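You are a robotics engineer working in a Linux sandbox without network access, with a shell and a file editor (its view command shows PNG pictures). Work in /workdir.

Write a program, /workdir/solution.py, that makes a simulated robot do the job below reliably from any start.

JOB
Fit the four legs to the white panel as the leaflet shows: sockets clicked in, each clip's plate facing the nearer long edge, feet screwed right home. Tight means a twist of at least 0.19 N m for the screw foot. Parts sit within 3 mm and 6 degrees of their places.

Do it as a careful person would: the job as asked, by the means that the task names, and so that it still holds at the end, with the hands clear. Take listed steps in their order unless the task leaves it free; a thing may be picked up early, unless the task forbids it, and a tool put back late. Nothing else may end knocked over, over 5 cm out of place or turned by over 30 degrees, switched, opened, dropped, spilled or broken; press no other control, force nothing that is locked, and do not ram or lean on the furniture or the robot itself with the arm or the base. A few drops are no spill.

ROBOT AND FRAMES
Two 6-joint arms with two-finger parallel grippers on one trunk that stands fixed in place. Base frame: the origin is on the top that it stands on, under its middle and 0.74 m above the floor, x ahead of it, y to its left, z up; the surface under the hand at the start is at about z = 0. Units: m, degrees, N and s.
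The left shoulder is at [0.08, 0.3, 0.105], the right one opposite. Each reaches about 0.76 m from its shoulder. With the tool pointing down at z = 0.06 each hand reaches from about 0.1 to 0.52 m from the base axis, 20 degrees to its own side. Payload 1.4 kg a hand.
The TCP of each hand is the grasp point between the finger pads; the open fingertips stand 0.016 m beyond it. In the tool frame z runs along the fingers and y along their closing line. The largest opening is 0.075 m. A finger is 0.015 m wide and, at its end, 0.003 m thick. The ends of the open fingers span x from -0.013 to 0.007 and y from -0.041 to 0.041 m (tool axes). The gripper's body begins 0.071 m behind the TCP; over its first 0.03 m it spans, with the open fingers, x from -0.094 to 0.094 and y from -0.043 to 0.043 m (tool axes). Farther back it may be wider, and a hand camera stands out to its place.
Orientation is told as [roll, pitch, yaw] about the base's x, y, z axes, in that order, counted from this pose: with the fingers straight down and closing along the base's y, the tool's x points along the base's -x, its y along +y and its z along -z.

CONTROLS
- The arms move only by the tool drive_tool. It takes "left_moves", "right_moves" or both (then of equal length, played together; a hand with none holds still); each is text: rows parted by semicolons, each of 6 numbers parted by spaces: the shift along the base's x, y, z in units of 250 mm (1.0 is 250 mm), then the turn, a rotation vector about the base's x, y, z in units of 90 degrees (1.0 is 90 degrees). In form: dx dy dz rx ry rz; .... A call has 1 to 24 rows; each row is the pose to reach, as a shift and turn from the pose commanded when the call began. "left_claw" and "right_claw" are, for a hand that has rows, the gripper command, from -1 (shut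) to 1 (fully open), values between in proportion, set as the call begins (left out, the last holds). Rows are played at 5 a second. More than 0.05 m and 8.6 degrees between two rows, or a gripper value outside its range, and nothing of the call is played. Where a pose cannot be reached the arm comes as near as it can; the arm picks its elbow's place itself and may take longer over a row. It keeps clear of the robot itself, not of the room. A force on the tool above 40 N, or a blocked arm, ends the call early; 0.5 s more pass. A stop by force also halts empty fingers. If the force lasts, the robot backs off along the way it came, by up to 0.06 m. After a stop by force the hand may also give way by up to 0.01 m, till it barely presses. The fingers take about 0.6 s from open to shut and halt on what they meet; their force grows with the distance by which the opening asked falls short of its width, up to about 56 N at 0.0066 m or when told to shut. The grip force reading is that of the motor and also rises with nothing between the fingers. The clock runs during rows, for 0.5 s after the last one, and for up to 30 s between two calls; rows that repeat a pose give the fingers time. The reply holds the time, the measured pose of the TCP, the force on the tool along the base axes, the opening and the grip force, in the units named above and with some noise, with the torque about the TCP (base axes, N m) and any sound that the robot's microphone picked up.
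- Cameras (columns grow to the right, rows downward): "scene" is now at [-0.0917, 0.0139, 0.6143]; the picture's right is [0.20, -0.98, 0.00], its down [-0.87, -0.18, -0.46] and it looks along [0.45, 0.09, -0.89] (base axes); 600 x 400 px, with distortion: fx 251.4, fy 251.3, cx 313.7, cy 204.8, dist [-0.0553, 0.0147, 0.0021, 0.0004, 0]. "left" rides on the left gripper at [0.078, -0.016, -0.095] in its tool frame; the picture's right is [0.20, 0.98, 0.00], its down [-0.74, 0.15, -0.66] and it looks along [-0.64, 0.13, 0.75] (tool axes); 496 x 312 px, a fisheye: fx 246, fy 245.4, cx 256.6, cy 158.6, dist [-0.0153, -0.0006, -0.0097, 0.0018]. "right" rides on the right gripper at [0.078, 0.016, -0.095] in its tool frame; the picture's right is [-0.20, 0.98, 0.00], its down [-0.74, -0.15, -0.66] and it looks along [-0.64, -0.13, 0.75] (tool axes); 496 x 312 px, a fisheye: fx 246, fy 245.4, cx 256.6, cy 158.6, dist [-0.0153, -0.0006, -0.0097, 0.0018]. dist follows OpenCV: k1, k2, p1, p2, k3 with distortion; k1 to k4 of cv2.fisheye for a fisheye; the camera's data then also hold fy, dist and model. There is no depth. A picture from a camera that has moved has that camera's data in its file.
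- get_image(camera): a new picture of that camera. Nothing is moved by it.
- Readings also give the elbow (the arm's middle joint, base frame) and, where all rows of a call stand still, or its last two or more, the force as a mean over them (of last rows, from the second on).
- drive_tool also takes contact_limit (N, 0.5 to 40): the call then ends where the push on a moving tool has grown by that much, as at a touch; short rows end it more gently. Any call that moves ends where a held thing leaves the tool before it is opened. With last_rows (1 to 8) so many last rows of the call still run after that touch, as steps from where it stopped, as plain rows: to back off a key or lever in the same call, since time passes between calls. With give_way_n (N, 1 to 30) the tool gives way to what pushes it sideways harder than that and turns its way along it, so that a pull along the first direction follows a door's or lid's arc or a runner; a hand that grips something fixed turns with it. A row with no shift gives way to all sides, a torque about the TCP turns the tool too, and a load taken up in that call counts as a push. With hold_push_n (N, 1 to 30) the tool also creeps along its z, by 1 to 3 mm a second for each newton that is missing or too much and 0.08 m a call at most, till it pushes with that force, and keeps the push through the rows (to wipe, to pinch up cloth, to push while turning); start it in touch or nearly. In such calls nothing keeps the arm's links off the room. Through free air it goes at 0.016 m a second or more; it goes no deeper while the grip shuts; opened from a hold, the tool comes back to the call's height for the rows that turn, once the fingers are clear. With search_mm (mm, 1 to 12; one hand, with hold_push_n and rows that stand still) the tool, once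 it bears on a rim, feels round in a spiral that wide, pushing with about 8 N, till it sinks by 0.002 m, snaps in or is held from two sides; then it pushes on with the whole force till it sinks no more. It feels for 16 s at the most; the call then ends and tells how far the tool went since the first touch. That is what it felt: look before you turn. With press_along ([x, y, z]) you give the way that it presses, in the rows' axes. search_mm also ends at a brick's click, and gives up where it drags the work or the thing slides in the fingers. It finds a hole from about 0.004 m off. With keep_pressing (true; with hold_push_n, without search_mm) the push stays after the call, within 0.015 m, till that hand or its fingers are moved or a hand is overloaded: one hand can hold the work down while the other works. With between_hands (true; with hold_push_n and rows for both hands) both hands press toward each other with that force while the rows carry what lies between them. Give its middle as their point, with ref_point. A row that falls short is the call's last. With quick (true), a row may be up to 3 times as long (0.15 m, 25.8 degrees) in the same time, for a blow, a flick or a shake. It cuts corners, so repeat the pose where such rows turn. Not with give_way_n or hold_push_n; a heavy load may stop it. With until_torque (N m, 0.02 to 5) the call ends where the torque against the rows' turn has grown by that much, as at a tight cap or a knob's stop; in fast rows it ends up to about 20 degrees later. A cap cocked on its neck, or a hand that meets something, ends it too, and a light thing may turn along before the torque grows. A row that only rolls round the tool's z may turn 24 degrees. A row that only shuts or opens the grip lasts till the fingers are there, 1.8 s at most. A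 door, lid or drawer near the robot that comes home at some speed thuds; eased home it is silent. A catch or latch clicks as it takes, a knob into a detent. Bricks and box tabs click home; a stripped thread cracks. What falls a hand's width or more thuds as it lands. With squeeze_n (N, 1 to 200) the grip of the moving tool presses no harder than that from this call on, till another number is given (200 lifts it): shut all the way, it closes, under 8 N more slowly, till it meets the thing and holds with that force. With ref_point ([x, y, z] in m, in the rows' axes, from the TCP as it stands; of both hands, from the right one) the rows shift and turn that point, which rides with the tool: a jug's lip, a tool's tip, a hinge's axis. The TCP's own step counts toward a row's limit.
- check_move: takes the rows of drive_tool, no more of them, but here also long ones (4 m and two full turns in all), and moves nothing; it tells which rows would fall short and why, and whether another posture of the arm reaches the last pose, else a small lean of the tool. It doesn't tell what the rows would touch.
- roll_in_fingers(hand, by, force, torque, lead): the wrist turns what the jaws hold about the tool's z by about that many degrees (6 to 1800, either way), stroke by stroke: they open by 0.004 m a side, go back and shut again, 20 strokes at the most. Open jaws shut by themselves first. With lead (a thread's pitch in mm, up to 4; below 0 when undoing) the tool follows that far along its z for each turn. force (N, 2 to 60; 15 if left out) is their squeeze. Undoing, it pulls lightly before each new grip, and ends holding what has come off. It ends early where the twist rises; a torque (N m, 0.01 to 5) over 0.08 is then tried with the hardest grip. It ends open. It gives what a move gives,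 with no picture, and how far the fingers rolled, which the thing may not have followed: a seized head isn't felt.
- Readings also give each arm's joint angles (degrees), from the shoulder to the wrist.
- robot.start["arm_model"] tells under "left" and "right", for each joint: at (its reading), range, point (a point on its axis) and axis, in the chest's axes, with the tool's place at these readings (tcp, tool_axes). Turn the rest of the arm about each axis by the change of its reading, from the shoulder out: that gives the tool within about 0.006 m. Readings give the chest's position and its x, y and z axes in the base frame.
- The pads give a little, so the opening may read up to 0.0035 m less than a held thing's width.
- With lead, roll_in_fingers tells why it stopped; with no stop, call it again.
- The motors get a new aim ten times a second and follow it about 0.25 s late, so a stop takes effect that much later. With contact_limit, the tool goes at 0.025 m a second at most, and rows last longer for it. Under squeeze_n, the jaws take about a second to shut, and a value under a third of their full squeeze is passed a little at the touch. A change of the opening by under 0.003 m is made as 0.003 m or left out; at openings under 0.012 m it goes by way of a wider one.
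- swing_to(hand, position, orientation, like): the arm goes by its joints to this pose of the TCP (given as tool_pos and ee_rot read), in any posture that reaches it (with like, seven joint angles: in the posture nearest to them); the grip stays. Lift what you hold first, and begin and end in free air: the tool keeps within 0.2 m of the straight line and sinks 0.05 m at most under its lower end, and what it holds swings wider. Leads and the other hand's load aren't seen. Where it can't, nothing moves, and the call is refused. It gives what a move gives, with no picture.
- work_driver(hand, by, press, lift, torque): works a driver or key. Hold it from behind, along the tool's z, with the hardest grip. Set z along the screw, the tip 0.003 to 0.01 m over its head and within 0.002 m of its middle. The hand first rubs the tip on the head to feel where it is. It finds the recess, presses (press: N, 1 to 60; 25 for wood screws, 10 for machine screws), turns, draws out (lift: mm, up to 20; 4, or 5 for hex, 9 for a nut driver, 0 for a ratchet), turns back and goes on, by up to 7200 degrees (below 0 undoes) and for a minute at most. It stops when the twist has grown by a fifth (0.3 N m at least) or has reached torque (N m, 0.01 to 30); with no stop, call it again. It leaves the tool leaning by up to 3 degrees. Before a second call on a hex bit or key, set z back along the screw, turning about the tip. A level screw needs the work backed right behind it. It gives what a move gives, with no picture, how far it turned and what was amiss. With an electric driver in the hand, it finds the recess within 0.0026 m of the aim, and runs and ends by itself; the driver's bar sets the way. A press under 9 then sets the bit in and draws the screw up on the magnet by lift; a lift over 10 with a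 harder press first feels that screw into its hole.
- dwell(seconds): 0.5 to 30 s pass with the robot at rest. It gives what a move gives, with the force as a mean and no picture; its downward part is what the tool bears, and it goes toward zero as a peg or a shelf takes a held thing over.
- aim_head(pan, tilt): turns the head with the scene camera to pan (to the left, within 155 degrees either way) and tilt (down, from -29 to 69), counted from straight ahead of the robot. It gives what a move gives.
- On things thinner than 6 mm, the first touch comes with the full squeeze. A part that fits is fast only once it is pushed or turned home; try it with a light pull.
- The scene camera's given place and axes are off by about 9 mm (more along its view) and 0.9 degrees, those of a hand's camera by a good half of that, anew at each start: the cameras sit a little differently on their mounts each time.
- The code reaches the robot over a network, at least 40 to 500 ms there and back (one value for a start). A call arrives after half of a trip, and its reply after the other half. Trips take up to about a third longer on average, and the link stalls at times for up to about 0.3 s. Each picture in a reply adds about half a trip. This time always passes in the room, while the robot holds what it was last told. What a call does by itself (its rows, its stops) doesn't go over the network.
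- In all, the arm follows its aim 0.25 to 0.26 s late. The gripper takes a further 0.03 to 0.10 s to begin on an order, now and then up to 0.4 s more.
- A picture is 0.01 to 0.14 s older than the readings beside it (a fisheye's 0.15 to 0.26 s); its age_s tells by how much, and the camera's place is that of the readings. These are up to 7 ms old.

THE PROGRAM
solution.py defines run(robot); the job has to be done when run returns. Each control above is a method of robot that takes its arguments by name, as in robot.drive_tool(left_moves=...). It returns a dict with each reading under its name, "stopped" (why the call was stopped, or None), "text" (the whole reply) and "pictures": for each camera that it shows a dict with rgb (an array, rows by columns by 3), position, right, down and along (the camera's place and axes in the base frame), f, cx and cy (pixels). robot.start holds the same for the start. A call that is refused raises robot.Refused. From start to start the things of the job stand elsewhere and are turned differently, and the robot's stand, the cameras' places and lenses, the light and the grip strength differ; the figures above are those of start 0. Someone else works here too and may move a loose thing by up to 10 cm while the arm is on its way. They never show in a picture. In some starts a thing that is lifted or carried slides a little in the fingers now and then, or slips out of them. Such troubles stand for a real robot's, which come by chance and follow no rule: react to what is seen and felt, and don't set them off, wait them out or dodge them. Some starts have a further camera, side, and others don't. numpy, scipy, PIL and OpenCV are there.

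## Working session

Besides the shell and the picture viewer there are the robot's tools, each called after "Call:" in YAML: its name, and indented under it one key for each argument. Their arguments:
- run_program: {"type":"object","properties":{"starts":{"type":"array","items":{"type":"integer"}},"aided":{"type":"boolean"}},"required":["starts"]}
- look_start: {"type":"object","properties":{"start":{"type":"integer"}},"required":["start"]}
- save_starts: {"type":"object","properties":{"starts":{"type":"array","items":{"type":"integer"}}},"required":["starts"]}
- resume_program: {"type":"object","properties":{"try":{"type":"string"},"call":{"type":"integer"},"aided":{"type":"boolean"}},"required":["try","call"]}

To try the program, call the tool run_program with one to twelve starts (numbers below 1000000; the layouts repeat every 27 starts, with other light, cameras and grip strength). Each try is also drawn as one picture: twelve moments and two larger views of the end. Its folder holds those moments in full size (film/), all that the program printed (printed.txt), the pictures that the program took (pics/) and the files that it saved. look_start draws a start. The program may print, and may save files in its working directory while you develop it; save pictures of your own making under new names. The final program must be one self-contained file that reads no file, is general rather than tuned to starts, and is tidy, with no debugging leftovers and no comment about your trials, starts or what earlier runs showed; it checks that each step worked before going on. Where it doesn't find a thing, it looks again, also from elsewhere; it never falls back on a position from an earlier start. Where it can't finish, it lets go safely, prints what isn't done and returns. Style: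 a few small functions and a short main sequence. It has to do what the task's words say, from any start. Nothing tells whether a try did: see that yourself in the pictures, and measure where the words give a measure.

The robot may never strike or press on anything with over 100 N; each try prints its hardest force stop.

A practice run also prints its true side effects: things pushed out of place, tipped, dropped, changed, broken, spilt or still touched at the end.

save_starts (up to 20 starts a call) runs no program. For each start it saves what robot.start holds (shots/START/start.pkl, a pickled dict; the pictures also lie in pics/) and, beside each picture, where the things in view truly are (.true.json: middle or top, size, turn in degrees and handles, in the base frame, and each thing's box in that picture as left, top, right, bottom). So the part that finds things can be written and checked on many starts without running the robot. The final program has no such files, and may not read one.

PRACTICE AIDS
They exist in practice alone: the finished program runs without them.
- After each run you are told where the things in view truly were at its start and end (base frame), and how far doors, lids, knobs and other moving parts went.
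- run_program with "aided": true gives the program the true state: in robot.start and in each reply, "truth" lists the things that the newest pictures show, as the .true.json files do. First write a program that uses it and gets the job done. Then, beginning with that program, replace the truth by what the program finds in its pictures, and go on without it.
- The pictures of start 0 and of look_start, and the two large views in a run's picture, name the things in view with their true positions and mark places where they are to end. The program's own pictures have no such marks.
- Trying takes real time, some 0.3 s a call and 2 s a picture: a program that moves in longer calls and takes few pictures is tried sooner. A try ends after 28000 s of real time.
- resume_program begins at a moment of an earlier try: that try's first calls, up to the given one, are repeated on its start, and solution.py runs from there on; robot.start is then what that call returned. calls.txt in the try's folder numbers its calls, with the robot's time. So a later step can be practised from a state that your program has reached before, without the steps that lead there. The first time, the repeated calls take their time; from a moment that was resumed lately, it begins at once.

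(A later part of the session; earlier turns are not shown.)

```bash
cd /workdir; cat src/c_arm.py src/d_room.py
```

```text
# ---------------------------------------------------------------- the arms

OPEN = 0.075
FINGER = [(0.016, -0.001, 0.003), (0, -0.015, 0.005), (-0.02, -0.035, 0.011), (-0.04, -0.06, 0.018),
          (-0.055, -0.095, 0.026), (-0.085, -0.095, 0.028)]  # cross sections: z, back edge, thickness
FRICTION = np.array([0.2, 0.35, 0.5, 0.3, 0.3, 0.3])  # how far each joint trails its aim
BACKLASH = np.array([0.14, 0.01, 0.01, 0.02, 0.05, 0.05])  # play that the readings do not show


def box(xs, ys, zs):
    return lattice(xs, ys, zs)


def hand_blocks(width):
    """The fingers and their slide as convex blocks in the tool's frame."""
    blocks = [box([-0.095, 0.007], [-0.045, 0.045], [-0.085, -0.07])]
    for side in (-1, 1):
        cuts = [box([back, 0.007], side * (width / 2 + np.array([0, thick])), [z]) for z, back, thick in FINGER]
        blocks += [np.vstack(pair) for pair in zip(cuts, cuts[1:])]
    return blocks


def gravity_load(joints):
    """The torque that the arm's own weight puts on each joint."""
    shoulder, elbow, wrist = np.moveaxis(np.sin(np.radians(np.cumsum(joints[..., 1:4], -1) - [0, 14, 0])), -1, 0)
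    loads = np.cumsum([1.6 * wrist, 5.1 * elbow, 8.4 * shoulder], 0)[::-1]
    return np.stack([0 * wrist, *loads, 0 * wrist, 0 * wrist], -1)


class Arm:
    """One arm. Its poses are true ones: the readings corrected by the calibration."""

    def __init__(self, robot, side):
        self.robot, self.side = robot, side
        self.offsets, self.sag, self.play = np.zeros((3, 6))
        self.base = self.mount = np.eye(4)
        self.joints = self.aim = None
        self.read(robot.start, anew=True)

    def read(self, reply, anew=False):
        """Takes in a reply; anew tells that the robot has changed the aim by itself."""
        reading = shift(*reply[self.side + '_tool_pos'])
        reading[:3, :3] = Rotation.from_euler('xyz', reply[self.side + '_ee_rot'], degrees=True).as_matrix()
        joints = joints_for(self.side, reading @ FINGERS_DOWN)
        if self.joints is not None:
            self.play = np.clip(self.play + joints - self.joints, -BACKLASH, BACKLASH)
        self.joints, self.reply = joints, reply
        self.aim = joints if anew or reply['stopped'] else self.aim
        self.width = reply[self.side + '_grip_width']
        self.force = np.array(reply[self.side + '_wrist_force'])
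        return reply

    def links(self, joints):
        return [self.base @ link for link in link_poses(self.side, joints + self.offsets + self.sag * gravity_load(joints))]

    def true_tool(self, joints):
        return self.links(joints)[-1]

    @property
    def tool(self):
        return self.true_tool(self.joints - self.play)

    def readings_for(self, tool):
        joints = joints_for(self.side, inv(self.base) @ tool) - self.offsets
        return joints - self.sag * gravity_load(joints - self.sag * gravity_load(joints))

    def drive(self, aims, width=None, **options):
        """One call through the given joint aims."""
        start, poses = tool_at(self.side, self.aim), tool_at(self.side, np.array(aims))
        rows = np.hstack([(place(poses) - place(start)) / 0.25, turn_between(start, poses) / 90])
        options[self.side + '_moves'] = '; '.join(' '.join('%.6f' % value for value in row) for row in rows)
        if width is not None:
            options[self.side + '_claw'] = float(np.clip(2 * width / OPEN - 1, -1, 1))
        self.aim = aims[-1]
        return self.read(self.robot.drive_tool(**options))

    def follow(self, path, step=0.04, **options):
        """Goes through a list of joint angles; tells whether it got to the end."""
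        corners = np.vstack([self.aim, path])
        fine = np.vstack([np.linspace(a, b, 40) for a, b in zip(corners, corners[1:])])
        poses = tool_at(self.side, fine)
        steps = np.maximum(norm(np.diff(place(poses), axis=0)) / step, norm(turn_between(poses[:-1], poses[1:])) / 7)
        way = np.r_[0, np.cumsum(steps)]
        marks = np.linspace(0, way[-1], int(way[-1]) + 2)[1:]
        aims = np.transpose([np.interp(marks, way, column) for column in fine.T])
        for first in range(0, len(aims), 24):
            if self.drive(aims[first:first + 24], **options)['stopped']:
                return False
        return True

    def line_to(self, tool):
        """The joint angles along the straight way to a pose."""
        now, parts = self.tool, np.linspace(0, 1, 7)[1:, None]
        poses = turn(*(parts * turn_between(now, tool)).T) @ now
        poses[:, :3, 3] = place(now) + parts * (place(tool) - place(now))
        return self.readings_for(poses)

    def step_to(self, tool):
        """A short move that allows for the joints' friction."""
        error = self.readings_for(tool) - (self.joints - self.play)
        way = np.sign(error) * (abs(error) > 0.06)
        return self.drive([self.aim + way * (abs(error) + np.maximum(0, 0.6 * FRICTION - way * (self.aim - self.joints)))])

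    def settle(self, tool, within=0.0007, tries=6):
        for _ in range(tries):
            if norm(place(self.tool) - place(tool)) < within and norm(turn_between(self.tool, tool)) < 1:
                break
            self.step_to(tool)

    def torques(self, force, point):
        """The joints' torques that make a force at a point."""
        at = place(self.true_tool(self.joints + np.vstack([np.zeros(6), 0.01 * np.eye(6)])) @ inv(self.tool) @ shift(*point))
        return (at[1:] - at[0]) @ force / np.radians(0.01)

    def grip(self, width, squeeze=200):
        self.drive([self.aim], width, squeeze_n=squeeze)

    def look(self):
        """A view from the hand's camera, with the fingers ruled out."""
        self.drive([self.aim])
        picture = self.robot.get_image(camera=self.side)['pictures'][self.side]
        view = View(picture, None)
        view.joints = self.joints - self.play
        view.on_tool = inv(tool_at(self.side, self.joints)) @ given_pose(picture)
        view.width = self.width
        return self.locate(view)

    def camera_pose(self, view):
        return self.true_tool(view.joints) @ view.on_tool @ self.mount

    def locate(self, view, margin=3):
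        view.pose, view.tool = self.camera_pose(view), self.true_tool(view.joints)
        for block in hand_blocks(view.width):
            view.hide(apply(view.tool, block), margin)
        return view


# ---------------------------------------------------------------- keeping clear of things

def block(x, y, top, half_x=0., half_y=0., radius=0., yaw=0.):
    """An obstacle: an upright box with rounded corners that stands on the table."""
    return [x, y, top, half_x, half_y, radius, np.radians(yaw)]


def gaps(points, blocks):
    """The distance from each point to the nearest obstacle; below 0 inside."""
    x, y, z = np.moveaxis(np.asarray(points, np.float32), -1, 0)
    nearest = z
    for x0, y0, top, half_x, half_y, radius, yaw in np.array(blocks, np.float32):
        a = abs((x - x0) * np.cos(yaw) + (y - y0) * np.sin(yaw)) - half_x
        b = abs((y - y0) * np.cos(yaw) - (x - x0) * np.sin(yaw)) - half_y
        aside, above = np.sqrt(a.clip(0) ** 2 + b.clip(0) ** 2) - radius, z - top
        nearest = np.minimum(nearest, np.sqrt(aside.clip(0) ** 2 + above.clip(0) ** 2)
                             + np.maximum(aside, above).clip(None, 0))
    return nearest


def balls(start, end, radius, count):
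    return np.c_[np.linspace(start, end, count), np.full(count, radius)]


def finger_balls(width):
    """The fingers as balls (x, y, z, radius) in the tool's frame."""
    rows = []
    for side in (-1, 1):
        for z, back, thick in FINGER[:5]:
            y, count = side * (width + thick) / 2, 2 + int((0.007 - back) / 0.02)
            rows.append(balls([0.007 - thick / 2, y, z], [back + thick / 2, y, z], thick / 2, count))
    return np.vstack(rows)


def body_balls(side):
    """The rest of the hand, with its camera."""
    camera = [0.08, -0.016 * np.sign(SHOULDERS[side][1]), -0.1]
    return np.vstack([balls([x, -0.032, -0.084], [x, 0.032, -0.084], 0.014, 4) for x in (-0.005, -0.03, -0.058, -0.083)]
                     + [balls([-0.044, 0, -0.11], [-0.044, 0, -0.2], 0.036, 4),
                        balls([0.01, 0, -0.107], camera, 0.01, 4), balls(camera, camera, 0.022, 1)])


ARM_BALLS = {1: balls([0, 0, -0.1], [0, 0, 0], 0.05, 2), 2: balls([0, 0, -0.2], [0, 0, 0], 0.04, 5),
             3: balls([0, 0, 0], [-0.06, 0, 0], 0.038, 3)}  # by link
STANDS = [block(0, 0, 0.7, radius=0.045)] + [block(x, y, top, *size) for x, y, _ in SHOULDERS.values()
                                             for top, size in ((0.14, (0.015, 0.01, 0.035)), (0.02, (0.036, 0.1)))]


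def ball_gaps(poses, shape, blocks):
    return (gaps(apply(poses, shape[:, :3]), blocks) - shape[:, 3]).min(-1)


def clearance(arm, joints, blocks, width=OPEN, load=None):
    """How far the arm, and the balls of its load, stay from the obstacles."""
    links = arm.links(joints)
    shape = np.vstack([finger_balls(width), body_balls(arm.side)] + ([] if load is None else [load]))
    return np.min([ball_gaps(links[-1], shape, blocks + STANDS)]
                  + [ball_gaps(links[k], link, blocks + STANDS[:1]) for k, link in ARM_BALLS.items()], 0)


def plan_way(arm, goal, blocks, load=None):
    """Joint angles that lead to the goal through free air, by up to three random points between."""
    start, random = arm.joints, np.random.default_rng(0)
    parts = np.linspace(0, 1, 17)[:, None]
    ends = clearance(arm, np.array([start, goal]), blocks, arm.width, load)
    for vias, count in (0, 1), (1, 150), (2, 300), (2, 600), (3, 600):
        between = np.linspace(start, goal, vias + 2)[1:-1] if vias != 2 else np.array([start, goal])
        lifts = random.normal([0, -8, 15, -25, 0, 0], [10, 12, 15, 15, 12, 12], (count, vias, 6))
        between = np.clip(between + lifts * random.uniform(0.3, 1.5, (count, vias, 1)), *(JOINT_RANGE + [[4], [-4]]))
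        ways = np.concatenate([np.tile(start, (count, 1, 1)), between, np.tile(goal, (count, 1, 1))], 1)
        ways = ways[np.argsort((abs(np.diff(ways, axis=1)) @ [2, 2, 2, 1, 1, 0.5]).sum(1))]
        for group in np.array_split(ways, count // 25 + 1):
            steps = (group[:, :-1, None] * (1 - parts) + group[:, 1:, None] * parts).reshape(len(group), -1, 6)
            tips = place(tool_at(arm.side, steps))
            wanted = np.min([np.full(tips.shape[:2], 0.025), ends[0] - 0.002 + 0.2 * norm(tips - tips[:, :1]),
                             ends[1] - 0.002 + 0.2 * norm(tips - tips[:, -1:])], 0)
            free = (clearance(arm, steps, blocks, arm.width, load) >= wanted).all(1)
            if free.any():
                return group[free.argmax(), 1:]
    raise Failed('no free way for the %s arm' % arm.side)


def travel(arm, goal, blocks, load=None):
    if not arm.follow(plan_way(arm, goal, blocks, load)):
        raise Failed('the %s arm was stopped on its way: %s' % (arm.side, arm.reply['stopped']))
```

```bash
cd /workdir; cat src/e_cal.py src/f_parts.py src/g_grasp.py src/z_debug.py
```

```text
# ---------------------------------------------------------------- the panel, and calibration on it

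PANEL_TOP, PANEL_HALF = 0.018, (0.12, 0.15)
HOLES = np.array([[0.07, -0.1, 0], [0.07, 0.1, 0], [-0.07, -0.1, 0], [-0.07, 0.1, 0]])
HOLE_RADIUS = 0.0073
CELL = 0.004
MAP = lattice(np.arange(-0.12, 0.72, CELL), np.arange(-0.68, 0.96, CELL)).reshape(210, -1, 2)


def map_points(z):
    return np.dstack([MAP, np.full(MAP.shape[:2], z)]).reshape(-1, 3)


def from_above(view, z):
    """The view's colours on a level map at height z, and the cells that it shows."""
    pixels = view.project(map_points(z)).reshape(MAP.shape).astype(np.float32)
    return cv2.remap(view.rgb, pixels, None, cv2.INTER_LINEAR), view.shows(pixels)


def head_view(robot, pan, tilt):
    robot.aim_head(pan=pan, tilt=tilt)
    picture = robot.get_image(camera='scene')['pictures']['scene']
    return View(picture, given_pose(picture))


def find_panel(view):
    """The rough pose of the white oblong with wood around it, or None."""
    rgb, seen = from_above(view, PANEL_TOP)
    blue = rgb[..., BLUE] / (rgb[..., RED] + 1)
    wood = np.median(blue[seen & (MAP[..., 0] > 0) & (MAP[..., 0] < 0.45) & (abs(MAP[..., 1]) < 0.5)])
    white = np.float32(seen & (blue > 1.35 * wood) & (rgb[..., RED] > 0.6 * np.median(rgb[seen][:, RED])))
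    cells = np.c_[lattice(*[np.arange(-50, 51) * CELL] * 2), np.zeros(101 ** 2)]
    fits = []
    for yaw in range(-20, 21, 2):
        beyond = (abs(apply(turn(z=-yaw), cells)[:, :2]) - PANEL_HALF).max(1).reshape(101, 101)
        inside, around = (beyond < 0) & (beyond > -0.03), (beyond > 0) & (beyond < 0.025)
        score = cv2.filter2D(white, -1, inside / inside.sum() - around / around.sum(), borderType=cv2.BORDER_CONSTANT)
        fits.append((score.max(), yaw, *MAP.reshape(-1, 2)[score.argmax()]))
    score, yaw, x, y = max(fits)
    return shift(x, y, PANEL_TOP) @ turn(z=yaw) if score > 0.5 else None


def panel_outline(panel, eye):
    """Points on the holes' rims and the panel's edges, with the ways to the white side and along them."""
    rim = circle(1, count=16)
    points, inwards = [hole + HOLE_RADIUS * rim for hole in HOLES], [rim] * 4
    for axis, sign in (0, 1), (0, -1), (1, 1), (1, -1):
        out, along = sign * np.eye(3)[axis], np.eye(3)[1 - axis]
        steps = np.linspace(0.03, PANEL_HALF[1 - axis] - 0.01, 10)
        if axis == 1 or (place(inv(panel) @ eye) - PANEL_HALF[axis] * out) @ out < 0:  # the long sides are white too
            points.append(PANEL_HALF[axis] * out + np.r_[steps, -steps][:, None] * along)
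            inwards.append(np.tile(-out, (20, 1)))
    return np.vstack(points), np.vstack(inwards), np.cross(np.vstack(inwards), [0, 0, 1])


def panel_edges(view, panel, reach):
    """Measures the panel's outline: points in its frame, the pixels where they show and the normals there."""
    points, inwards, along = panel_outline(panel, view.pose)
    rotation = panel[:3, :3].T
    found, normals, rise = view.edges(apply(panel, points), inwards @ rotation, along @ rotation, reach, BLUE)
    return points[rise > 8], found[rise > 8], normals[rise > 8]


def panel_holes(view, panel, reach):
    """As panel_edges, for the holes' middles alone, which can be told from much farther off."""
    blue = view.rgb[..., BLUE]
    around = cv2.morphologyEx(blue, cv2.MORPH_CLOSE, cv2.getStructuringElement(cv2.MORPH_ELLIPSE, (29, 29)))
    _, labels, stats, middles = cv2.connectedComponentsWithStats(np.uint8(blue < 0.72 * around))
    spots = [np.full(2, -999.)]
    for k, (_, _, width, height, area) in enumerate(stats):
        if 12 < area < 600 and area > 0.55 * width * height:
            ring = sample(blue, middles[k] + circle(max(width, height) / 2 + 4)[:, :2])
            if ring.std() < 0.08 * ring.mean() and ring.mean() > np.percentile(blue, 60):
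                spots.append(middles[k])
    spots, expected = np.array(spots), view.project(apply(panel, HOLES))
    slides = (spots[:, None] - expected).reshape(-1, 2)
    misses = norm(expected[:, None] + slides[:, None, None] - spots)
    best = np.argmin(misses.min(2).clip(0, 15).sum(1) + 10 * (norm(slides) / reach) ** 2)
    met = misses[best].min(1) < 15
    met &= met.sum() >= 3
    found = spots[misses[best].argmin(1)[met]]
    return np.repeat(HOLES[met], 2, 0), np.repeat(found, 2, 0), np.tile(np.eye(2), (met.sum(), 1))


def fingertips(arm, views):
    """The tips of the open fingers in the tool's frame, and their pixels: what stays dark in all views."""
    tips = np.array([[0.005, side * (OPEN / 2 + 0.0014), 0.015] for side in (-1, 1)])
    still, pixels = np.percentile([view.rgb[..., RED] for view in views], 70, axis=0).astype(np.float32), []
    for corner in np.int32(views[0].project(tips, views[0].on_tool)) - [45, 30]:
        patch = cv2.resize(still[corner[1]:corner[1] + 80, corner[0]:corner[0] + 90], None, fx=4, fy=4)
        labels = ndimage.label(patch < (np.percentile(patch[-20:], 10) + np.percentile(patch[:160], 60)) / 2)[0]
        rows, columns = np.nonzero(labels == np.bincount(labels[-1])[1:].argmax() + 1)
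        pixels.append(corner + np.array([columns[rows < rows.min() + 8].mean(), rows.min() - 0.5]) / 4 - 0.375)
    return tips, np.array(pixels)


def calibration_postures(arm, panel, blocks, lens, count):
    """Postures, as unlike as may be, from which the hand's camera sees all four holes."""
    bearing = np.degrees(np.arctan2(*(place(panel) - SHOULDERS[arm.side])[1::-1]))
    joints = np.random.default_rng(1).uniform([bearing - 60, -35, 30, 30, -40, -105], [bearing + 60, 50, 130, 84, 40, 105],
                                              (40000, 6))
    joints = joints[gravity_load(joints)[:, 1] > 1]  # with less load, the shoulder falls through its play
    cameras = tool_at(arm.side, joints) @ lens.on_tool
    pixels = lens.project(apply(panel, HOLES), cameras)
    roomy = ndimage.distance_transform_edt(lens.free) > 12
    good = sample(np.uint8(roomy), pixels).all(1) & (place(cameras)[:, 2] < 0.3)
    good &= norm(place(cameras) - place(panel)) < 0.42
    joints = joints[good]
    joints = joints[clearance(arm, joints, blocks) > 0.03]
    if len(joints) < count:
        raise Failed('the %s hand has no view of the panel' % arm.side)
    chosen = [np.argmin(norm(joints - arm.joints))]
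    while len(chosen) < count:
        chosen.append(norm((joints[:, None] - joints[chosen]) / joints.std(0)).min(1).argmax())
    return sorted(joints[chosen], key=lambda q: q[5])


def calibrate(views, rough):
    """Fits each arm's joint offsets, sag and camera mount to its views of the panel; gives the panel's pose."""
    tips = {arm: fingertips(arm, views[arm]) for arm in views}

    def adopt(x):
        for arm, own in zip(views, x[3:].reshape(-1, 20)):
            arm.offsets = own[:6] * [1.5, 0.7, 1, 2, 2, 3.5]
            arm.sag = np.r_[0, [0.03, 0.09, 0.15] + own[6:9] * [0.03, 0.06, 0.12], 0, 0]
            arm.mount = shift(*own[9:12] * 0.004) @ turn(*own[12:15] * 0.5)
            stand = shift(*SHOULDERS[arm.side])
            arm.base = stand @ shift(*own[15:18] * 0.003) @ turn(*own[18:] * 0.5 - [0, 0.5]) @ inv(stand)
        return shift(*x[:2] * 0.01) @ rough @ turn(z=x[2] * 2)

    def residuals(x):
        panel = adopt(x)
        misses = [((view.project(apply(panel, points), arm.camera_pose(view)) - found) * normals).sum(1) / noise
                  for arm, view, (points, found, normals) in marks]
        for arm, (points, found) in tips.items():
            view = views[arm][0]
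            misses += [(view.project(points, view.on_tool @ arm.mount) - found).ravel() / 2] * 40
        return np.concatenate(misses)

    x = np.zeros(3 + 20 * len(views))
    for measure, reach, noise in (panel_holes, 40, 8), (panel_holes, 15, 2), (panel_edges, 4, 1), (panel_edges, 2, 1):
        panel = adopt(x)
        marks = [(arm, view, measure(view, panel, reach)) for arm in views for view in views[arm]]
        x = solve(residuals, x)
        panel = adopt(x)
        for arm, view, _ in marks:
            view.pose = arm.camera_pose(view)
    misses = abs(residuals(x))
    DEBUG('cal', np.median(misses) * noise, len(misses), place(adopt(x)), x[2] * 2, x[3:].reshape(-1, 20).round(1), misses[-164:-156] * 2)
    if np.median(misses) > 1 or len(misses) < 50 * len(marks):
        raise Failed('the hands\' views of the panel do not agree')
    return adopt(x)


# ---------------------------------------------------------------- the parts and their outlines

# A part's frame has its origin in the middle of its lower end and z along its axis; a clip's plate faces +x.
PROFILES = {'socket': [[(0.007, 0), (0.007, 0.012)], [(0.0268, 0.0125), (0.0268, 0.016)], [(0.0196, 0.016), (0.0196, 0.04)]],
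            'tube': [[(0.0158, 0), (0.0158, 0.095)]],
            'foot': [[(0.0105, 0), (0.0105, 0.024)], [(0.0256, 0.024), (0.0256, 0.0355), (0.023, 0.038)]]}  # convex pieces: (radius, z)
HEIGHT = {'panel': 0, 'socket': 0.04, 'tube': 0.095, 'clip': 0.018, 'foot': 0.038}
CLIP = [0.0165, 0.0205, 0.006, 0.0263, 0.030, 0.0218]
RING = [0.0153]
MOUTH = {'socket': 0.017, 'tube': 0.0122}


def sides(corners, spacing=0.004):
    """Points along a line of corners, and its direction at each."""
    pairs = [(a + part * (b - a), (b - a) / norm(b - a)) for a, b in zip(corners, corners[1:])
             for count in [max(1, round(norm(b - a) / spacing))] for part in (np.arange(count) + 0.5) / count]
    return np.array(pairs).swapaxes(0, 1)


def silhouette(kind, eye):
    """The outline of a round part as seen from a point in its frame."""
    sight = ([0, 0, HEIGHT[kind] / 2] - eye) / norm([0, 0, HEIGHT[kind] / 2] - eye)
    across = np.linalg.svd([sight])[2][1:].T

    def flat(points):
        return np.float32((points - eye) @ across / ((points - eye) @ sight)[:, None])

    pieces = [np.vstack([circle(radius, z, 40) for radius, z in piece]) for piece in PROFILES[kind]]
    hulls = [piece[cv2.convexHull(flat(piece), returnPoints=False).ravel()] for piece in pieces]
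    outline = []
    for hull in hulls:
        points, along = sides(np.vstack([hull, hull[:1]]))
        outwards = np.cross(along, points - eye)
        outwards *= np.sign(((points - hull.mean(0)) * outwards).sum(1))[:, None] / norm(outwards)[:, None]
        others = [flat(other) for other in hulls if other is not hull]
        bare = [all(cv2.pointPolygonTest(other, spot, False) < 0 for other in others) for spot in flat(points).tolist()]
        outline.append(np.array([points, outwards, along])[:, bare])
    return np.concatenate(outline, 1)


def outline(kind, eye):
    """Points where a part shows an edge, the ways to its brighter side, and the ways along it."""
    top = HEIGHT[kind]
    if kind == 'panel':
        return panel_outline(np.eye(4), shift(*eye))
    if kind == 'clip':
        inner, outer, neck, back, front, half = CLIP
        corners = np.vstack([circle(inner, top, 14, 0, 158), circle(outer, top, 14, 147, 12),
                             [[x, y, top] for x, y in [(outer, neck), (back, neck), (back, half), (front, half), (front, 0)]]])
        points, along = sides(corners)
        half = np.array([points, np.cross(along, [0, 0, 1]), along])
        return np.concatenate([half, half * [1, -1, 1]], 1)
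    edges = silhouette(kind, eye)
    if kind == 'foot':
        return edges
    rim = circle(1, 0, 24)
    mouth = np.array([MOUTH[kind] * rim + [0, 0, top], rim, np.cross(rim, [0, 0, 1])])
    if kind == 'tube':  # its top is a bright ring
        ring = np.array([RING[0] * rim + [0, 0, top], -rim, np.cross(rim, [0, 0, 1])])
        edges = np.concatenate([edges[:, edges[0, :, 2] < top - 0.002], ring[:, rim @ eye > 0.03]], 1)
    return np.concatenate([edges, mouth], 1)


def outline_in(view, kind, pose):
    points, outwards, along = outline(kind, place(inv(pose) @ view.pose))
    return points, outwards @ pose[:3, :3].T, along @ pose[:3, :3].T


def channel_of(kind):
    return BLUE if kind in ('clip', 'panel') else RED


def contrast(views, kind, pose, slides, blur=2.5):
    """How well the views show the part's outline at the pose, for each of some slides of it."""
    total, count = 0, 0
    for view in views:
        points, outwards, _ = outline_in(view, kind, pose)
        points = apply(pose, points)
        pixels = view.project(points)
        normals = view.project(points + 1e-4 * outwards) - pixels
        normals *= blur / (norm(normals)[:, None] + 1e-12)
        pixels = view.project(points + slides[:, None])
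        light, dark = (sample(view.rgb[..., channel_of(kind)], pixels + side * normals) + 10 for side in (1, -1))
        seen = view.shows(pixels + normals) & view.shows(pixels - normals)
        total = total + (np.clip(np.log(light / dark) / (0.35 if kind == 'clip' else 0.6), -1, 1) * seen).sum(1)
        count = count + 0.7 * seen.sum(1) + 0.3 * len(points)
    return total / count


def refine(views, kind, pose, freedom, reaches=(6, 3, 2)):
    """Fits the part's outline to the edges in the views; freedom holds the expected shifts and turns."""
    middle = shift(z=HEIGHT[kind] / 2)
    free = np.nonzero(freedom)[0]

    def moved(x):
        change = np.zeros(6)
        change[free] = x[:len(free)] * np.array(freedom)[free]
        return shift(*change[:3]) @ pose @ middle @ turn(*change[3:]) @ inv(middle)

    def residuals(x):
        now, slips = moved(x), np.r_[x[len(free):], 0, 0].reshape(-1, 2) * 0.7
        return np.concatenate([((view.project(apply(now, points)) + slip - found) * normals).sum(1)
                               for slip, (view, points, found, normals) in zip(slips, marks)]) / (0.35 * reach)

    x = np.zeros(len(free) + 2 * len(views) - 2)  # all views but the last may be a little off
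    for reach in reaches:
        marks, now, count = [], moved(x), 0
        for view in views:
            points, outwards, along = outline_in(view, kind, now)
            found, normals, rise = view.edges(apply(now, points), outwards, along, reach + (view is not views[-1]),
                                              channel_of(kind))
            marks.append((view, points[rise > 4], found[rise > 4], normals[rise > 4]))
            count += 0.7 * view.shows(found).sum() + 0.3 * len(points)
        x = solve(residuals, x, 3)
    return moved(x), (1 / (1 + residuals(x) ** 2)).sum() / count


def find_part(views, kind, near, reach=0.02):
    """The pose of a part that lies near a point, and how much of its outline the views bear out."""
    steps = np.arange(-reach, reach + 1e-6, 0.0025 if kind == 'clip' else 0.004)
    slides = lattice(steps, steps, [0] if kind == 'clip' else [-0.008, 0, 0.008])
    turns = {'socket': [np.eye(4)] + [turn(*33 * way) for way in circle(1, count=8)],
             'clip': turn(z=np.arange(0, 360, 12))}.get(kind, [np.eye(4)])
    guesses = []
    for turned in turns:
        pose = shift(*near) @ turned @ shift(z=-HEIGHT[kind] / 2)
        scores = contrast(views, kind, pose, slides)
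        guesses.append((scores.max(), shift(*slides[scores.argmax()]) @ pose))
    guesses.sort(key=lambda guess: -guess[0])
    freedom = [0.005] * 3 + {'socket': [8, 8, 0], 'tube': [1, 1, 0], 'clip': [3, 3, 8], 'foot': [3, 3, 0]}[kind]
    return max((refine(views, kind, pose, freedom, (5, 4, 3, 2)) for _, pose in guesses[:3]), key=lambda fit: fit[1])


# ---------------------------------------------------------------- choosing a grasp

RADIUS = {'socket': 0.027, 'tube': 0.016, 'clip': 0.021, 'foot': 0.0256}
GRIP_WIDTH = {'socket': 0.039, 'tube': 0.032, 'clip': 0.041, 'foot': 0.051}
TIP_HEIGHT = {'socket': 0.023, 'tube': 0.05, 'clip': 0.005, 'foot': 0.028}  # of the fingertips on the part
LEANS = np.arange(-45, 66, 5)
SPINS = np.arange(0, 360, 10)
RACK_TOP = 0.026


class Part:
    def __init__(self, kind, pose):
        self.kind, self.pose = kind, pose

    @property
    def middle(self):
        return place(self.pose @ shift(z=HEIGHT[self.kind] / 2))

    def blocks(self):
        if self.kind == 'clip':
            x, y, top = place(self.pose @ shift(0.028, 0, 0.018))
            yaw = np.degrees(np.arctan2(self.pose[1, 0], self.pose[0, 0]))
            return [block(x, y, top, 0.002, 0.022, yaw=yaw), block(*place(self.pose @ shift(z=0.018)), radius=0.021)]
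        lean = np.hypot(*self.pose[:2, 2])
        return [block(*place(self.pose @ shift(z=z)) + [0, 0, lean * radius], radius=radius)
                for piece in PROFILES[self.kind] for radius, z in piece[1:2]]

    def balls(self):
        """The part as balls in its own frame."""
        radius = {'clip': 0.034, 'tube': 0.018}.get(self.kind, 0.028)
        return balls([0, 0, min(0.016, HEIGHT[self.kind] / 2)], [0, 0, HEIGHT[self.kind] - 0.012], radius, 5)


def grasps(kind):
    """Poses of the tool in a part's frame, by lean and by spin about its axis."""
    leans, spins = LEANS[:, None], SPINS[None]
    deeper = np.where(kind == 'tube', 0.01, 0.) + 0 * leans
    on_axis = shift(-0.002 + 0.004 * (leans < 0), 0, deeper - 0.015)
    return turn(z=spins) @ shift(z=TIP_HEIGHT[kind] + deeper) @ turn(y=-leans) @ FINGERS_DOWN @ on_axis


def opening(kind):
    return min(GRIP_WIDTH[kind] + 0.018, OPEN)


def backed(tool, by=0.07):
    return tool @ shift(z=-by)


def risks(arm, tools, blocks, width):
    """How awkward it is to pass through each list of tool poses; inf where it cannot be done."""
    joints = arm.readings_for(np.stack(tools))
    room = joint_room(joints).min(0)
    risk = np.full(room.shape, np.inf)
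    able = room > 3
    if able.any():
        free = clearance(arm, joints[:, able], blocks, width).min(0)
        twist = (joints[0, able, 4] / 50) ** 2 + (joints[0, able, 5] / 100) ** 2
        risk[able] = np.where(free > -0.001, 8 * np.exp(-free / 0.004) + 4 * np.exp(-room[able] / 5) + twist, np.inf)
    return risk


def grasp_risks(arm, kind, pose, blocks, lift):
    tools = pose @ grasps(kind)
    risk = risks(arm, [tools, backed(tools, 0.035), backed(tools), shift(z=lift) @ tools], blocks, opening(kind))
    if kind == 'clip':  # the fingers must miss both the plate and the gap
        aside = abs((SPINS + 90) % 180 - 90)
        risk = np.where(aside <= 20, risk + (aside / 15) ** 2, np.inf)
    return risk


import pickle, time
np.set_printoptions(precision=4, suppress=True, linewidth=200)
_LOG = []
def DEBUG(*a):
    if not _LOG: _LOG.append(open('log.txt', 'w'))
    _LOG[0].write(' '.join(('%.4f' % x if isinstance(x, (float, np.floating)) else str(x)) for x in a) + '\n'); _LOG[0].flush()
def DUMP(name, thing):
    pickle.dump(thing, open(name + '.pkl', 'wb'))
def slim(v): return dict(v.__dict__, rgb=None, free=None)
```

```bash
cd /workdir; cat x1.py x3.py x5.py x7a.py x8.py; cat ed.py sh.py mock.py t3.py
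```

```text
UNSEEN = [block(0.3, 0.1, 0.1, 1, 1), block(0.8, 0.1, 0.28, 0.33, 0.45)]
def park(arm): return np.array([55 * np.sign(SHOULDERS[arm.side][1]), 0, 85, 60, 0, 0.])
def setup(robot):
    arms = left, right = Arm(robot, 'left'), Arm(robot, 'right')
    for arm in arms:
        arm.follow([arm.joints + [0, -15, 15, -10, 0, 0]])
        travel(arm, park(arm), UNSEEN)
    sv = head_view(robot, 15, 58)
    rough = find_panel(sv); DEBUG('rough', rough[:3])
    views = {}
    for arm, count in (right, 7), (left, 10):
        views[arm] = []
        for q in calibration_postures(arm, rough, UNSEEN, arm.look(), count):
            travel(arm, q, UNSEEN); views[arm].append(arm.look()); DEBUG(q, place(arm.tool))
        if arm is right: travel(arm, park(arm), UNSEEN)
    DUMP('cal', (rough, slim(sv), {a.side: [slim(v) for v in views[a]] for a in views}))
    t = time.time(); panel = calibrate(views, rough); DEBUG('time', time.time() - t)
    return left, right, panel
KIND = {'leg socket': 'socket', 'leg tube': 'tube', 'plinth clip': 'clip', 'screw foot': 'foot'}
class Spy:
    """keeps the newest truth"""
    def __init__(s, robot): s.r = robot; s.start = robot.start; s.Refused = robot.Refused; s.truth = []; s.calls = 0; s.note(robot.start)
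    def note(s, r):
        for t in r.get('truth') or []:
            s.truth = [u for u in s.truth if not (u['name'] == t['name'] and norm(np.subtract(u['centre'], t['centre'])) < 0.03)] + [t]
        s.last = r.get('truth') or getattr(s, 'last', None)
    def __getattr__(s, k):
        def f(**a):
            s.calls += 1; r = getattr(s.r, k)(**a); s.note(r); return r
        return f
def true_blocks(truth, skip=None):
    out = [block(0.3, 0.1, 0.027, 1, 1)]
    for t in truth:
        if t is skip: continue
        x, y, z = t['centre']
        if t['name'] == 'leaflet': out += [block(x, y, 0.1, 0.21, 0.097, yaw=t['yaw']), block(x, y, 0.27, 0.21, 0.06, yaw=t['yaw'])]
        else: out.append(block(x, y, min(t['foot_top_z'][1], z + 0.05), radius=t['size'][1] / 2))
    if not any(t['name'] == 'leaflet' for t in truth): out.append(UNSEEN[1])
    return out
def hand_on(pose, spins, leans):
    spin, lean = lattice(spins, leans).T
    return pose @ turn(z=spin) @ turn(y=-lean) @ FINGERS_DOWN, spin, lean
def save_state(left, right, panel, **more):
    DUMP('state', dict(panel=panel, arms={a.side: {k: v for k, v in a.__dict__.items() if k not in ('robot', 'reply')} for a in (left, right)}, **more))
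def load_state(robot, path):
    st = pickle.load(open(path, 'rb')); arms = [Arm(robot, s) for s in ('left', 'right')]
    for a in arms: a.__dict__.update(st['arms'][a.side])
    return arms[0], arms[1], st['panel'], st
def note(arm, tag, ref=None):
    r = arm.reply; s = arm.side; T = arm.tool
    extra = [l for l in r['text'].split('\n') if not l.startswith(('t:', 'left', 'right', 'chest', 'head'))]
    DEBUG(tag, 't', r['t'], ((place(T) - (0 if ref is None else place(ref))) * 1000).round(1), '' if ref is None else turn_between(ref, T).round(1), 'F', r[s + '_wrist_force'], 'M', r[s + '_torque'], 'w %.1f g' % (arm.width * 1000), r[s + '_gripper_force'], r['stopped'] or '', *extra)
SHOTS = []
def snap(arm, tag=''):
    v = arm.look(); SHOTS.append(dict(slim(v), who=arm.side, tag=tag)); return v
def true_of(robot, kind, near):
    c = [t for t in robot.last if KIND.get(t['name']) == kind]
    t = min(c, key=lambda t: norm(np.array(t['centre']) - near)) if c else None
    return t and (t['centre'], t['tilt'], t['yaw'])
def xpick(arm, kind, near, blocks, lean, squeeze=200):
    pose = shift(*near) @ shift(z=-HEIGHT[kind] / 2); views = []
    if kind == 'clip': pose = pose @ turn(z=arm.yaw_hint - 90)
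    for k in range(2):
        risk = grasp_risks(arm, kind, pose, blocks, 0.05) + abs(LEANS - lean)[:, None] * 0.3
        i = np.unravel_index(risk.argmin(), risk.shape); G = grasps(kind)[i]; DEBUG('grasp', kind, LEANS[i[0]], SPINS[i[1]], risk[i])
        assert np.isfinite(risk[i])
        if k == 0: arm.grip(opening(kind)); travel(arm, arm.readings_for(backed(pose @ G, 0.09)), blocks + Part(kind, pose).blocks())
        else: arm.follow(arm.line_to(backed(pose @ G, 0.05)))
        views.append(snap(arm, 'pick'))
        new, score = find_part(views, kind, place(pose @ shift(z=HEIGHT[kind] / 2)))
        pose = new if kind == 'clip' else new @ turn(z=0); DEBUG('found', place(pose), pose[:3, 2], score)
    risk = grasp_risks(arm, kind, pose, blocks, 0.05) + norm(turn_between(arm.tool, (pose @ grasps(kind)).reshape(-1, 4, 4))).reshape(risk.shape) * 0.3
    i = np.unravel_index(risk.argmin(), risk.shape); G = grasps(kind)[i]
    arm.follow(arm.line_to(backed(pose @ G, 0.03))); arm.settle(backed(pose @ G, 0.03), 0.0015)
    arm.follow(arm.line_to(pose @ G), step=0.01); arm.settle(pose @ G); note(arm, 'at grasp', pose @ G); snap(arm, 'grasp')
    arm.grip(0, squeeze); note(arm, 'shut', pose @ G)
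    held = inv(arm.tool) @ pose
    arm.follow(arm.line_to(shift(z=0.05) @ arm.tool), step=0.02); note(arm, 'lifted', pose @ G)
    v = snap(arm, 'held'); P, sc = refine([v], kind, v.tool @ held, [0.002] * 3 + [2, 2, 3 * (kind == 'clip')])
    DEBUG('held', place(held) * 1000, place(inv(v.tool) @ P) * 1000, turn_between(held, inv(v.tool) @ P), sc)
    return held, LEANS[i[0]]
def xhover(arm, kind, held, target, blocks, up):
    """goes over the target; gives the tool pose at the target"""
    tools = target @ turn(z=SPINS if kind != 'clip' else np.zeros(1)) @ inv(held)
    risk = risks(arm, [shift(z=up) @ tools, shift(z=up - 0.02) @ tools], blocks, arm.width); tool = tools[risk.argmin()]; DEBUG('place risk', risk.min(), arm.readings_for(tool))
    assert np.isfinite(risk.min())
    b = Part(kind, held).balls(); load = np.c_[apply(held, b[:, :3]), b[:, 3]]
    high = arm.readings_for(shift(z=up + 0.015) @ tool)
    travel(arm, high, blocks, load); arm.follow(arm.line_to(shift(z=up) @ tool)); arm.settle(shift(z=up) @ tool); note(arm, 'hover', tool)
    return tool
KP = np.array([80, 80, 80, 10, 10, 10.])
def note2(arm, tag, ref):
    note(arm, tag, ref); DEBUG('      lead', (arm.aim - arm.joints).round(2), 'mean', arm.reply.get(arm.side + '_mean force'))
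def checkpoint(robot, name, left, right, panel, **more):
    left.drive([left.aim]); DEBUG('CHECKPOINT', name, 'call', robot.calls)
    DUMP('state_' + name, dict(panel=panel, calls=robot.calls, arms={a.side: {k: v for k, v in a.__dict__.items() if k not in ('robot', 'reply')} for a in (left, right)}, **more))
def hide_part(v, kind, pose, margin=3):
    for piece in PROFILES.get(kind, [[(0.035, 0), (0.035, 0.018)]]): v.hide(apply(pose, np.vstack([circle(r, z) for r, z in piece])), margin)

def resume(robot, path):
    robot = Spy(robot); left, right, panel, st = load_state(robot, '/workdir/runs/' + path + '.pkl'); robot.calls = st['calls']
    return robot, left, right, panel, st
def release(arm, kind, up):
    arm.grip(opening(kind)); note(arm, 'opened'); T = arm.tool
    for h in 0.004, 0.012: arm.step_to(shift(z=h) @ T)
    arm.follow(arm.line_to(shift(z=up) @ T), step=0.02); note(arm, 'away', T)
def push(arm, f, point, rows=3, **o):
    aim = arm.joints + np.degrees(arm.torques([0, 0, -f], point) / KP)
    arm.drive(np.vstack([np.linspace(arm.aim, aim, rows + 1)[1:], aim]), **o)
def nearest(truth, kind, p):
    return min((t for t in truth if KIND.get(t['name']) == kind), key=lambda t: norm(np.array(t['centre'][:2]) - p))
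def loaded(arm, tools, point, force, twist=0):
    aims = []
    for q in arm.readings_for(tools):
        T = arm.true_tool(q + np.vstack([np.zeros(6), 0.01 * np.eye(6)])); at = place(T @ point)
        aims.append(q + np.degrees(((at[1:] - at[0]) @ force / np.radians(0.01) + turn_between(T[0], T[1:])[:, 2] / 0.01 * twist) / KP))
    return np.array(aims)
def twist_of(arm, leg):
    about = lambda a: leg @ turn(z=a) @ inv(leg) @ arm.tool
    rates = (arm.readings_for(about(-0.5)) - arm.readings_for(about(0.5)))
    return (KP * np.radians(arm.aim - arm.joints)) @ rates
def run(robot):
    robot, left, right, panel, st = resume(robot, '013_start12/state_clip'); arm = left; tool = st['tool']; held = st['held']; truth = st['truth']
    socket = panel @ shift(*HOLES[1]) @ shift(z=-0.0125); tube = socket @ shift(z=0.0175); target = socket @ shift(z=0.04)
    try:
        def report(tag):
            snap(arm, tag); DEBUG('   ', tag, *[true_of(robot, k, place(target)) for k in ('clip', 'tube')])
        for dx in 0, -1, 1, -2:
            arm.step_to(shift(dx / 1000, 0, 0.079) @ tool); arm.settle(shift(dx / 1000, 0, 0.077) @ tool, 0.0004); note(arm, 'over', tool)
            for h in 75, 73, 71, 69, 66:
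                arm.step_to(shift(dx / 1000, 0, h / 1000) @ tool); note(arm, 'down %d' % h, tool)
                if arm.force[2] > 4: break
            report('try')
            if place(arm.tool)[2] - place(tool)[2] < 0.069: break
        for h in 60, 50, 40, 30, 20, 12, 6, 3, 0, -3:
            arm.step_to(shift(dx / 1000, 0, h / 1000) @ tool); note(arm, 'down %d' % h, tool)
            if arm.force[2] > 6: break
        report('low')
        push(arm, 0, place(arm.tool @ held)); arm.grip(0.062); report('open')
        T = arm.tool
        for h in 0.004, 0.012: arm.step_to(shift(z=h) @ T)
        arm.follow(arm.line_to(shift(z=0.095) @ T), step=0.02); report('away')
        checkpoint(robot, 'clip', left, right, panel, truth=truth)
    finally: DUMP('shots', SHOTS)
def rep(f,a,b):
    f=f if '.' in f else __import__('glob').glob(f'/workdir/src/{f}_*.py')[0]
    s=open(f).read(); assert s.count(a)==1,(f,a,s.count(a)); open(f,'w').write(s.replace(a,b))
import sys,pickle,tools,glob,numpy as np,cv2
run=sys.argv[1]; S=pickle.load(open(glob.glob(f'/workdir/runs/{run}*/shots.pkl')[0],'rb')); sel=eval('np.arange(len(S))[%s]'%(sys.argv[2] if len(sys.argv)>2 else ':'))
ims=[]
for k in sel:
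    im=np.uint8(255*(S[k]['lens']['rgb'][:230,110:400]/255.)**0.7); im=cv2.resize(im,None,fx=1.5,fy=1.5,interpolation=cv2.INTER_CUBIC); cv2.putText(im,f"{k} {S[k]['tag']}",(4,16),0,0.6,(255,0,0),2); ims.append(im)
tools.save('a',tools.grid(ims,4 if len(ims)>6 else 3))
"""kinematic stand-in for the robot: catches crashes and tests planning"""
import numpy as np, tools, copy
from scipy.spatial.transform import Rotation as Rot
class Mock:
    class Refused(Exception): pass
    def __init__(s,S,n):
        s.S=S; s.start=tools.load(n); s.T={}; s.w={}; s.on={}; s.calls=0; s.rows=0
        for h in ('left','right'):
            T=S.shift(*s.start[h+'_tool_pos']); T[:3,:3]=Rot.from_euler('xyz',s.start[h+'_ee_rot'],degrees=True).as_matrix(); s.T[h]=T@S.FINGERS_DOWN; s.w[h]=0.075
            s.on[h]=S.inv(s.T[h])@S.given_pose(s.start['pictures'][h])
        s.start['truth']=tools.truth(n)
    def reply(s):
        r=dict(s.start,pictures={},stopped=None); s.calls+=1
        for h,T in s.T.items():
            r[h+'_tool_pos']=T[:3,3].copy(); r[h+'_ee_rot']=Rot.from_matrix((T@s.S.FINGERS_DOWN)[:3,:3]).as_euler('xyz',degrees=True); r[h+'_grip_width']=s.w[h]
        return r
    def drive_tool(s,**a):
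        for h in s.T:
            if h+'_moves' in a:
                rows=np.array([[float(x) for x in r.split()] for r in a[h+'_moves'].split(';')]); assert len(rows)<=24 and np.isfinite(rows).all(); s.rows+=len(rows)
                d=np.diff(np.vstack([np.zeros(6),rows]),axis=0); assert s.S.norm(d[:,:3]).max()*0.25<0.05
                Rs=Rot.from_rotvec(np.vstack([np.zeros(3),rows[:,3:]*90]),degrees=True); assert np.degrees((Rs[1:]*Rs[:-1].inv()).magnitude()).max()<8.6
                p=s.T[h][:3,3]+rows[-1,:3]*0.25; s.T[h]=s.S.turn(*rows[-1,3:]*90)@s.T[h]; s.T[h][:3,3]=p
                if h+'_claw' in a: s.w[h]=(a[h+'_claw']+1)*0.0375
        return s.reply()
    def __getattr__(s,k): return lambda **a:s.reply()
    def get_image(s,camera):
        p=dict(s.start['pictures'][camera])
        if camera!='scene': C=s.T[camera]@s.on[camera]; p.update(position=C[:3,3],right=C[:3,0],down=C[:3,1],along=C[:3,2])
        return dict(pictures={camera:p},truth=s.start['truth'])
import solution as S, mock, numpy as np, time, os, sys, traceback
os.chdir('/tmp'); S.DEBUG=lambda *a: print(*a) if not isinstance(a[0],np.ndarray) and a[0] not in ('rough','time') else 0
for n in map(int,sys.argv[1:]):
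    r=mock.Mock(S,n); t=time.time()
    S.calibrate=lambda v,r:r; S.find_part=lambda v,k,n,**a:(S.shift(*n)@S.shift(z=-S.HEIGHT[k]/2),1)
    try: S.run(r); ok='ok'
    except Exception as e: ok=traceback.format_exc()
    print(n,ok,r.calls,r.rows,round(time.time()-t,1))
```

```bash
cd /workdir; cat tools.py; ls shots | head -50; ls start0/pics; cat start0/pics/000_scene.true.json 2>/dev/null | head -60; ls runs; ls runs/016_start12; tail -30 runs/016_start12/printed.txt
```

```text
import pickle, cv2, numpy as np, json
def load(n): return pickle.load(open(f'/workdir/shots/{n}/start.pkl','rb'))
def save(name,rgb,s=1):
    if s!=1: rgb=cv2.resize(rgb,None,fx=s,fy=s,interpolation=cv2.INTER_CUBIC)
    cv2.imwrite(f'/workdir/v/{name}.png',cv2.cvtColor(rgb,cv2.COLOR_RGB2BGR))
def rd(p): return cv2.cvtColor(cv2.imread(p),cv2.COLOR_BGR2RGB)
def grid(ims,n):
    h=max(i.shape[0] for i in ims); w=max(i.shape[1] for i in ims)
    rows=(len(ims)+n-1)//n
    out=np.zeros((rows*h,n*w,3),np.uint8)
    for k,i in enumerate(ims):
        if i.ndim==2: i=np.dstack([i]*3)
        out[k//n*h:k//n*h+i.shape[0],k%n*w:k%n*w+i.shape[1]]=i
    return out
def truth(n):
    out={}
    for c in ('scene','left','right'):
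        for t in json.load(open(f'/workdir/shots/{n}/pics/000_{c}.true.json'))['things']:
            out[(t['name'],tuple(t['centre']))]=t
    return list(out.values())
def lpic(path):
    p=json.load(open(path+'.json')); p={k:(np.array(v) if isinstance(v,list) else v) for k,v in p.items()}; p['rgb']=rd(path+'.png'); return p
0
1
10
11
12
13
14
15
16
17
18
19
2
20
21
22
23
24
25
26
27
28
3
4
5
54
6
7
8
9
000_left.json
000_left.png
000_right.json
000_right.png
000_scene.json
000_scene.png
002_start1
004_start0
005_start0
005_start26
005_start8
006_start8
007_start0
007_start12
007_start17
008_start0
008_start12
009_start0
009_start1
009_start12
009_start5
010_start12
011_start12
012_start12
013_start12
014_start12
015_start12
016_start12
017_start12
018_start12
019_start12
calls.txt
film
film.png
log.txt
pics
printed.txt
shots.pkl
solution.py
state_s12.pkl
state_s5.pkl
state_s7.pkl
state_s9.pkl
```

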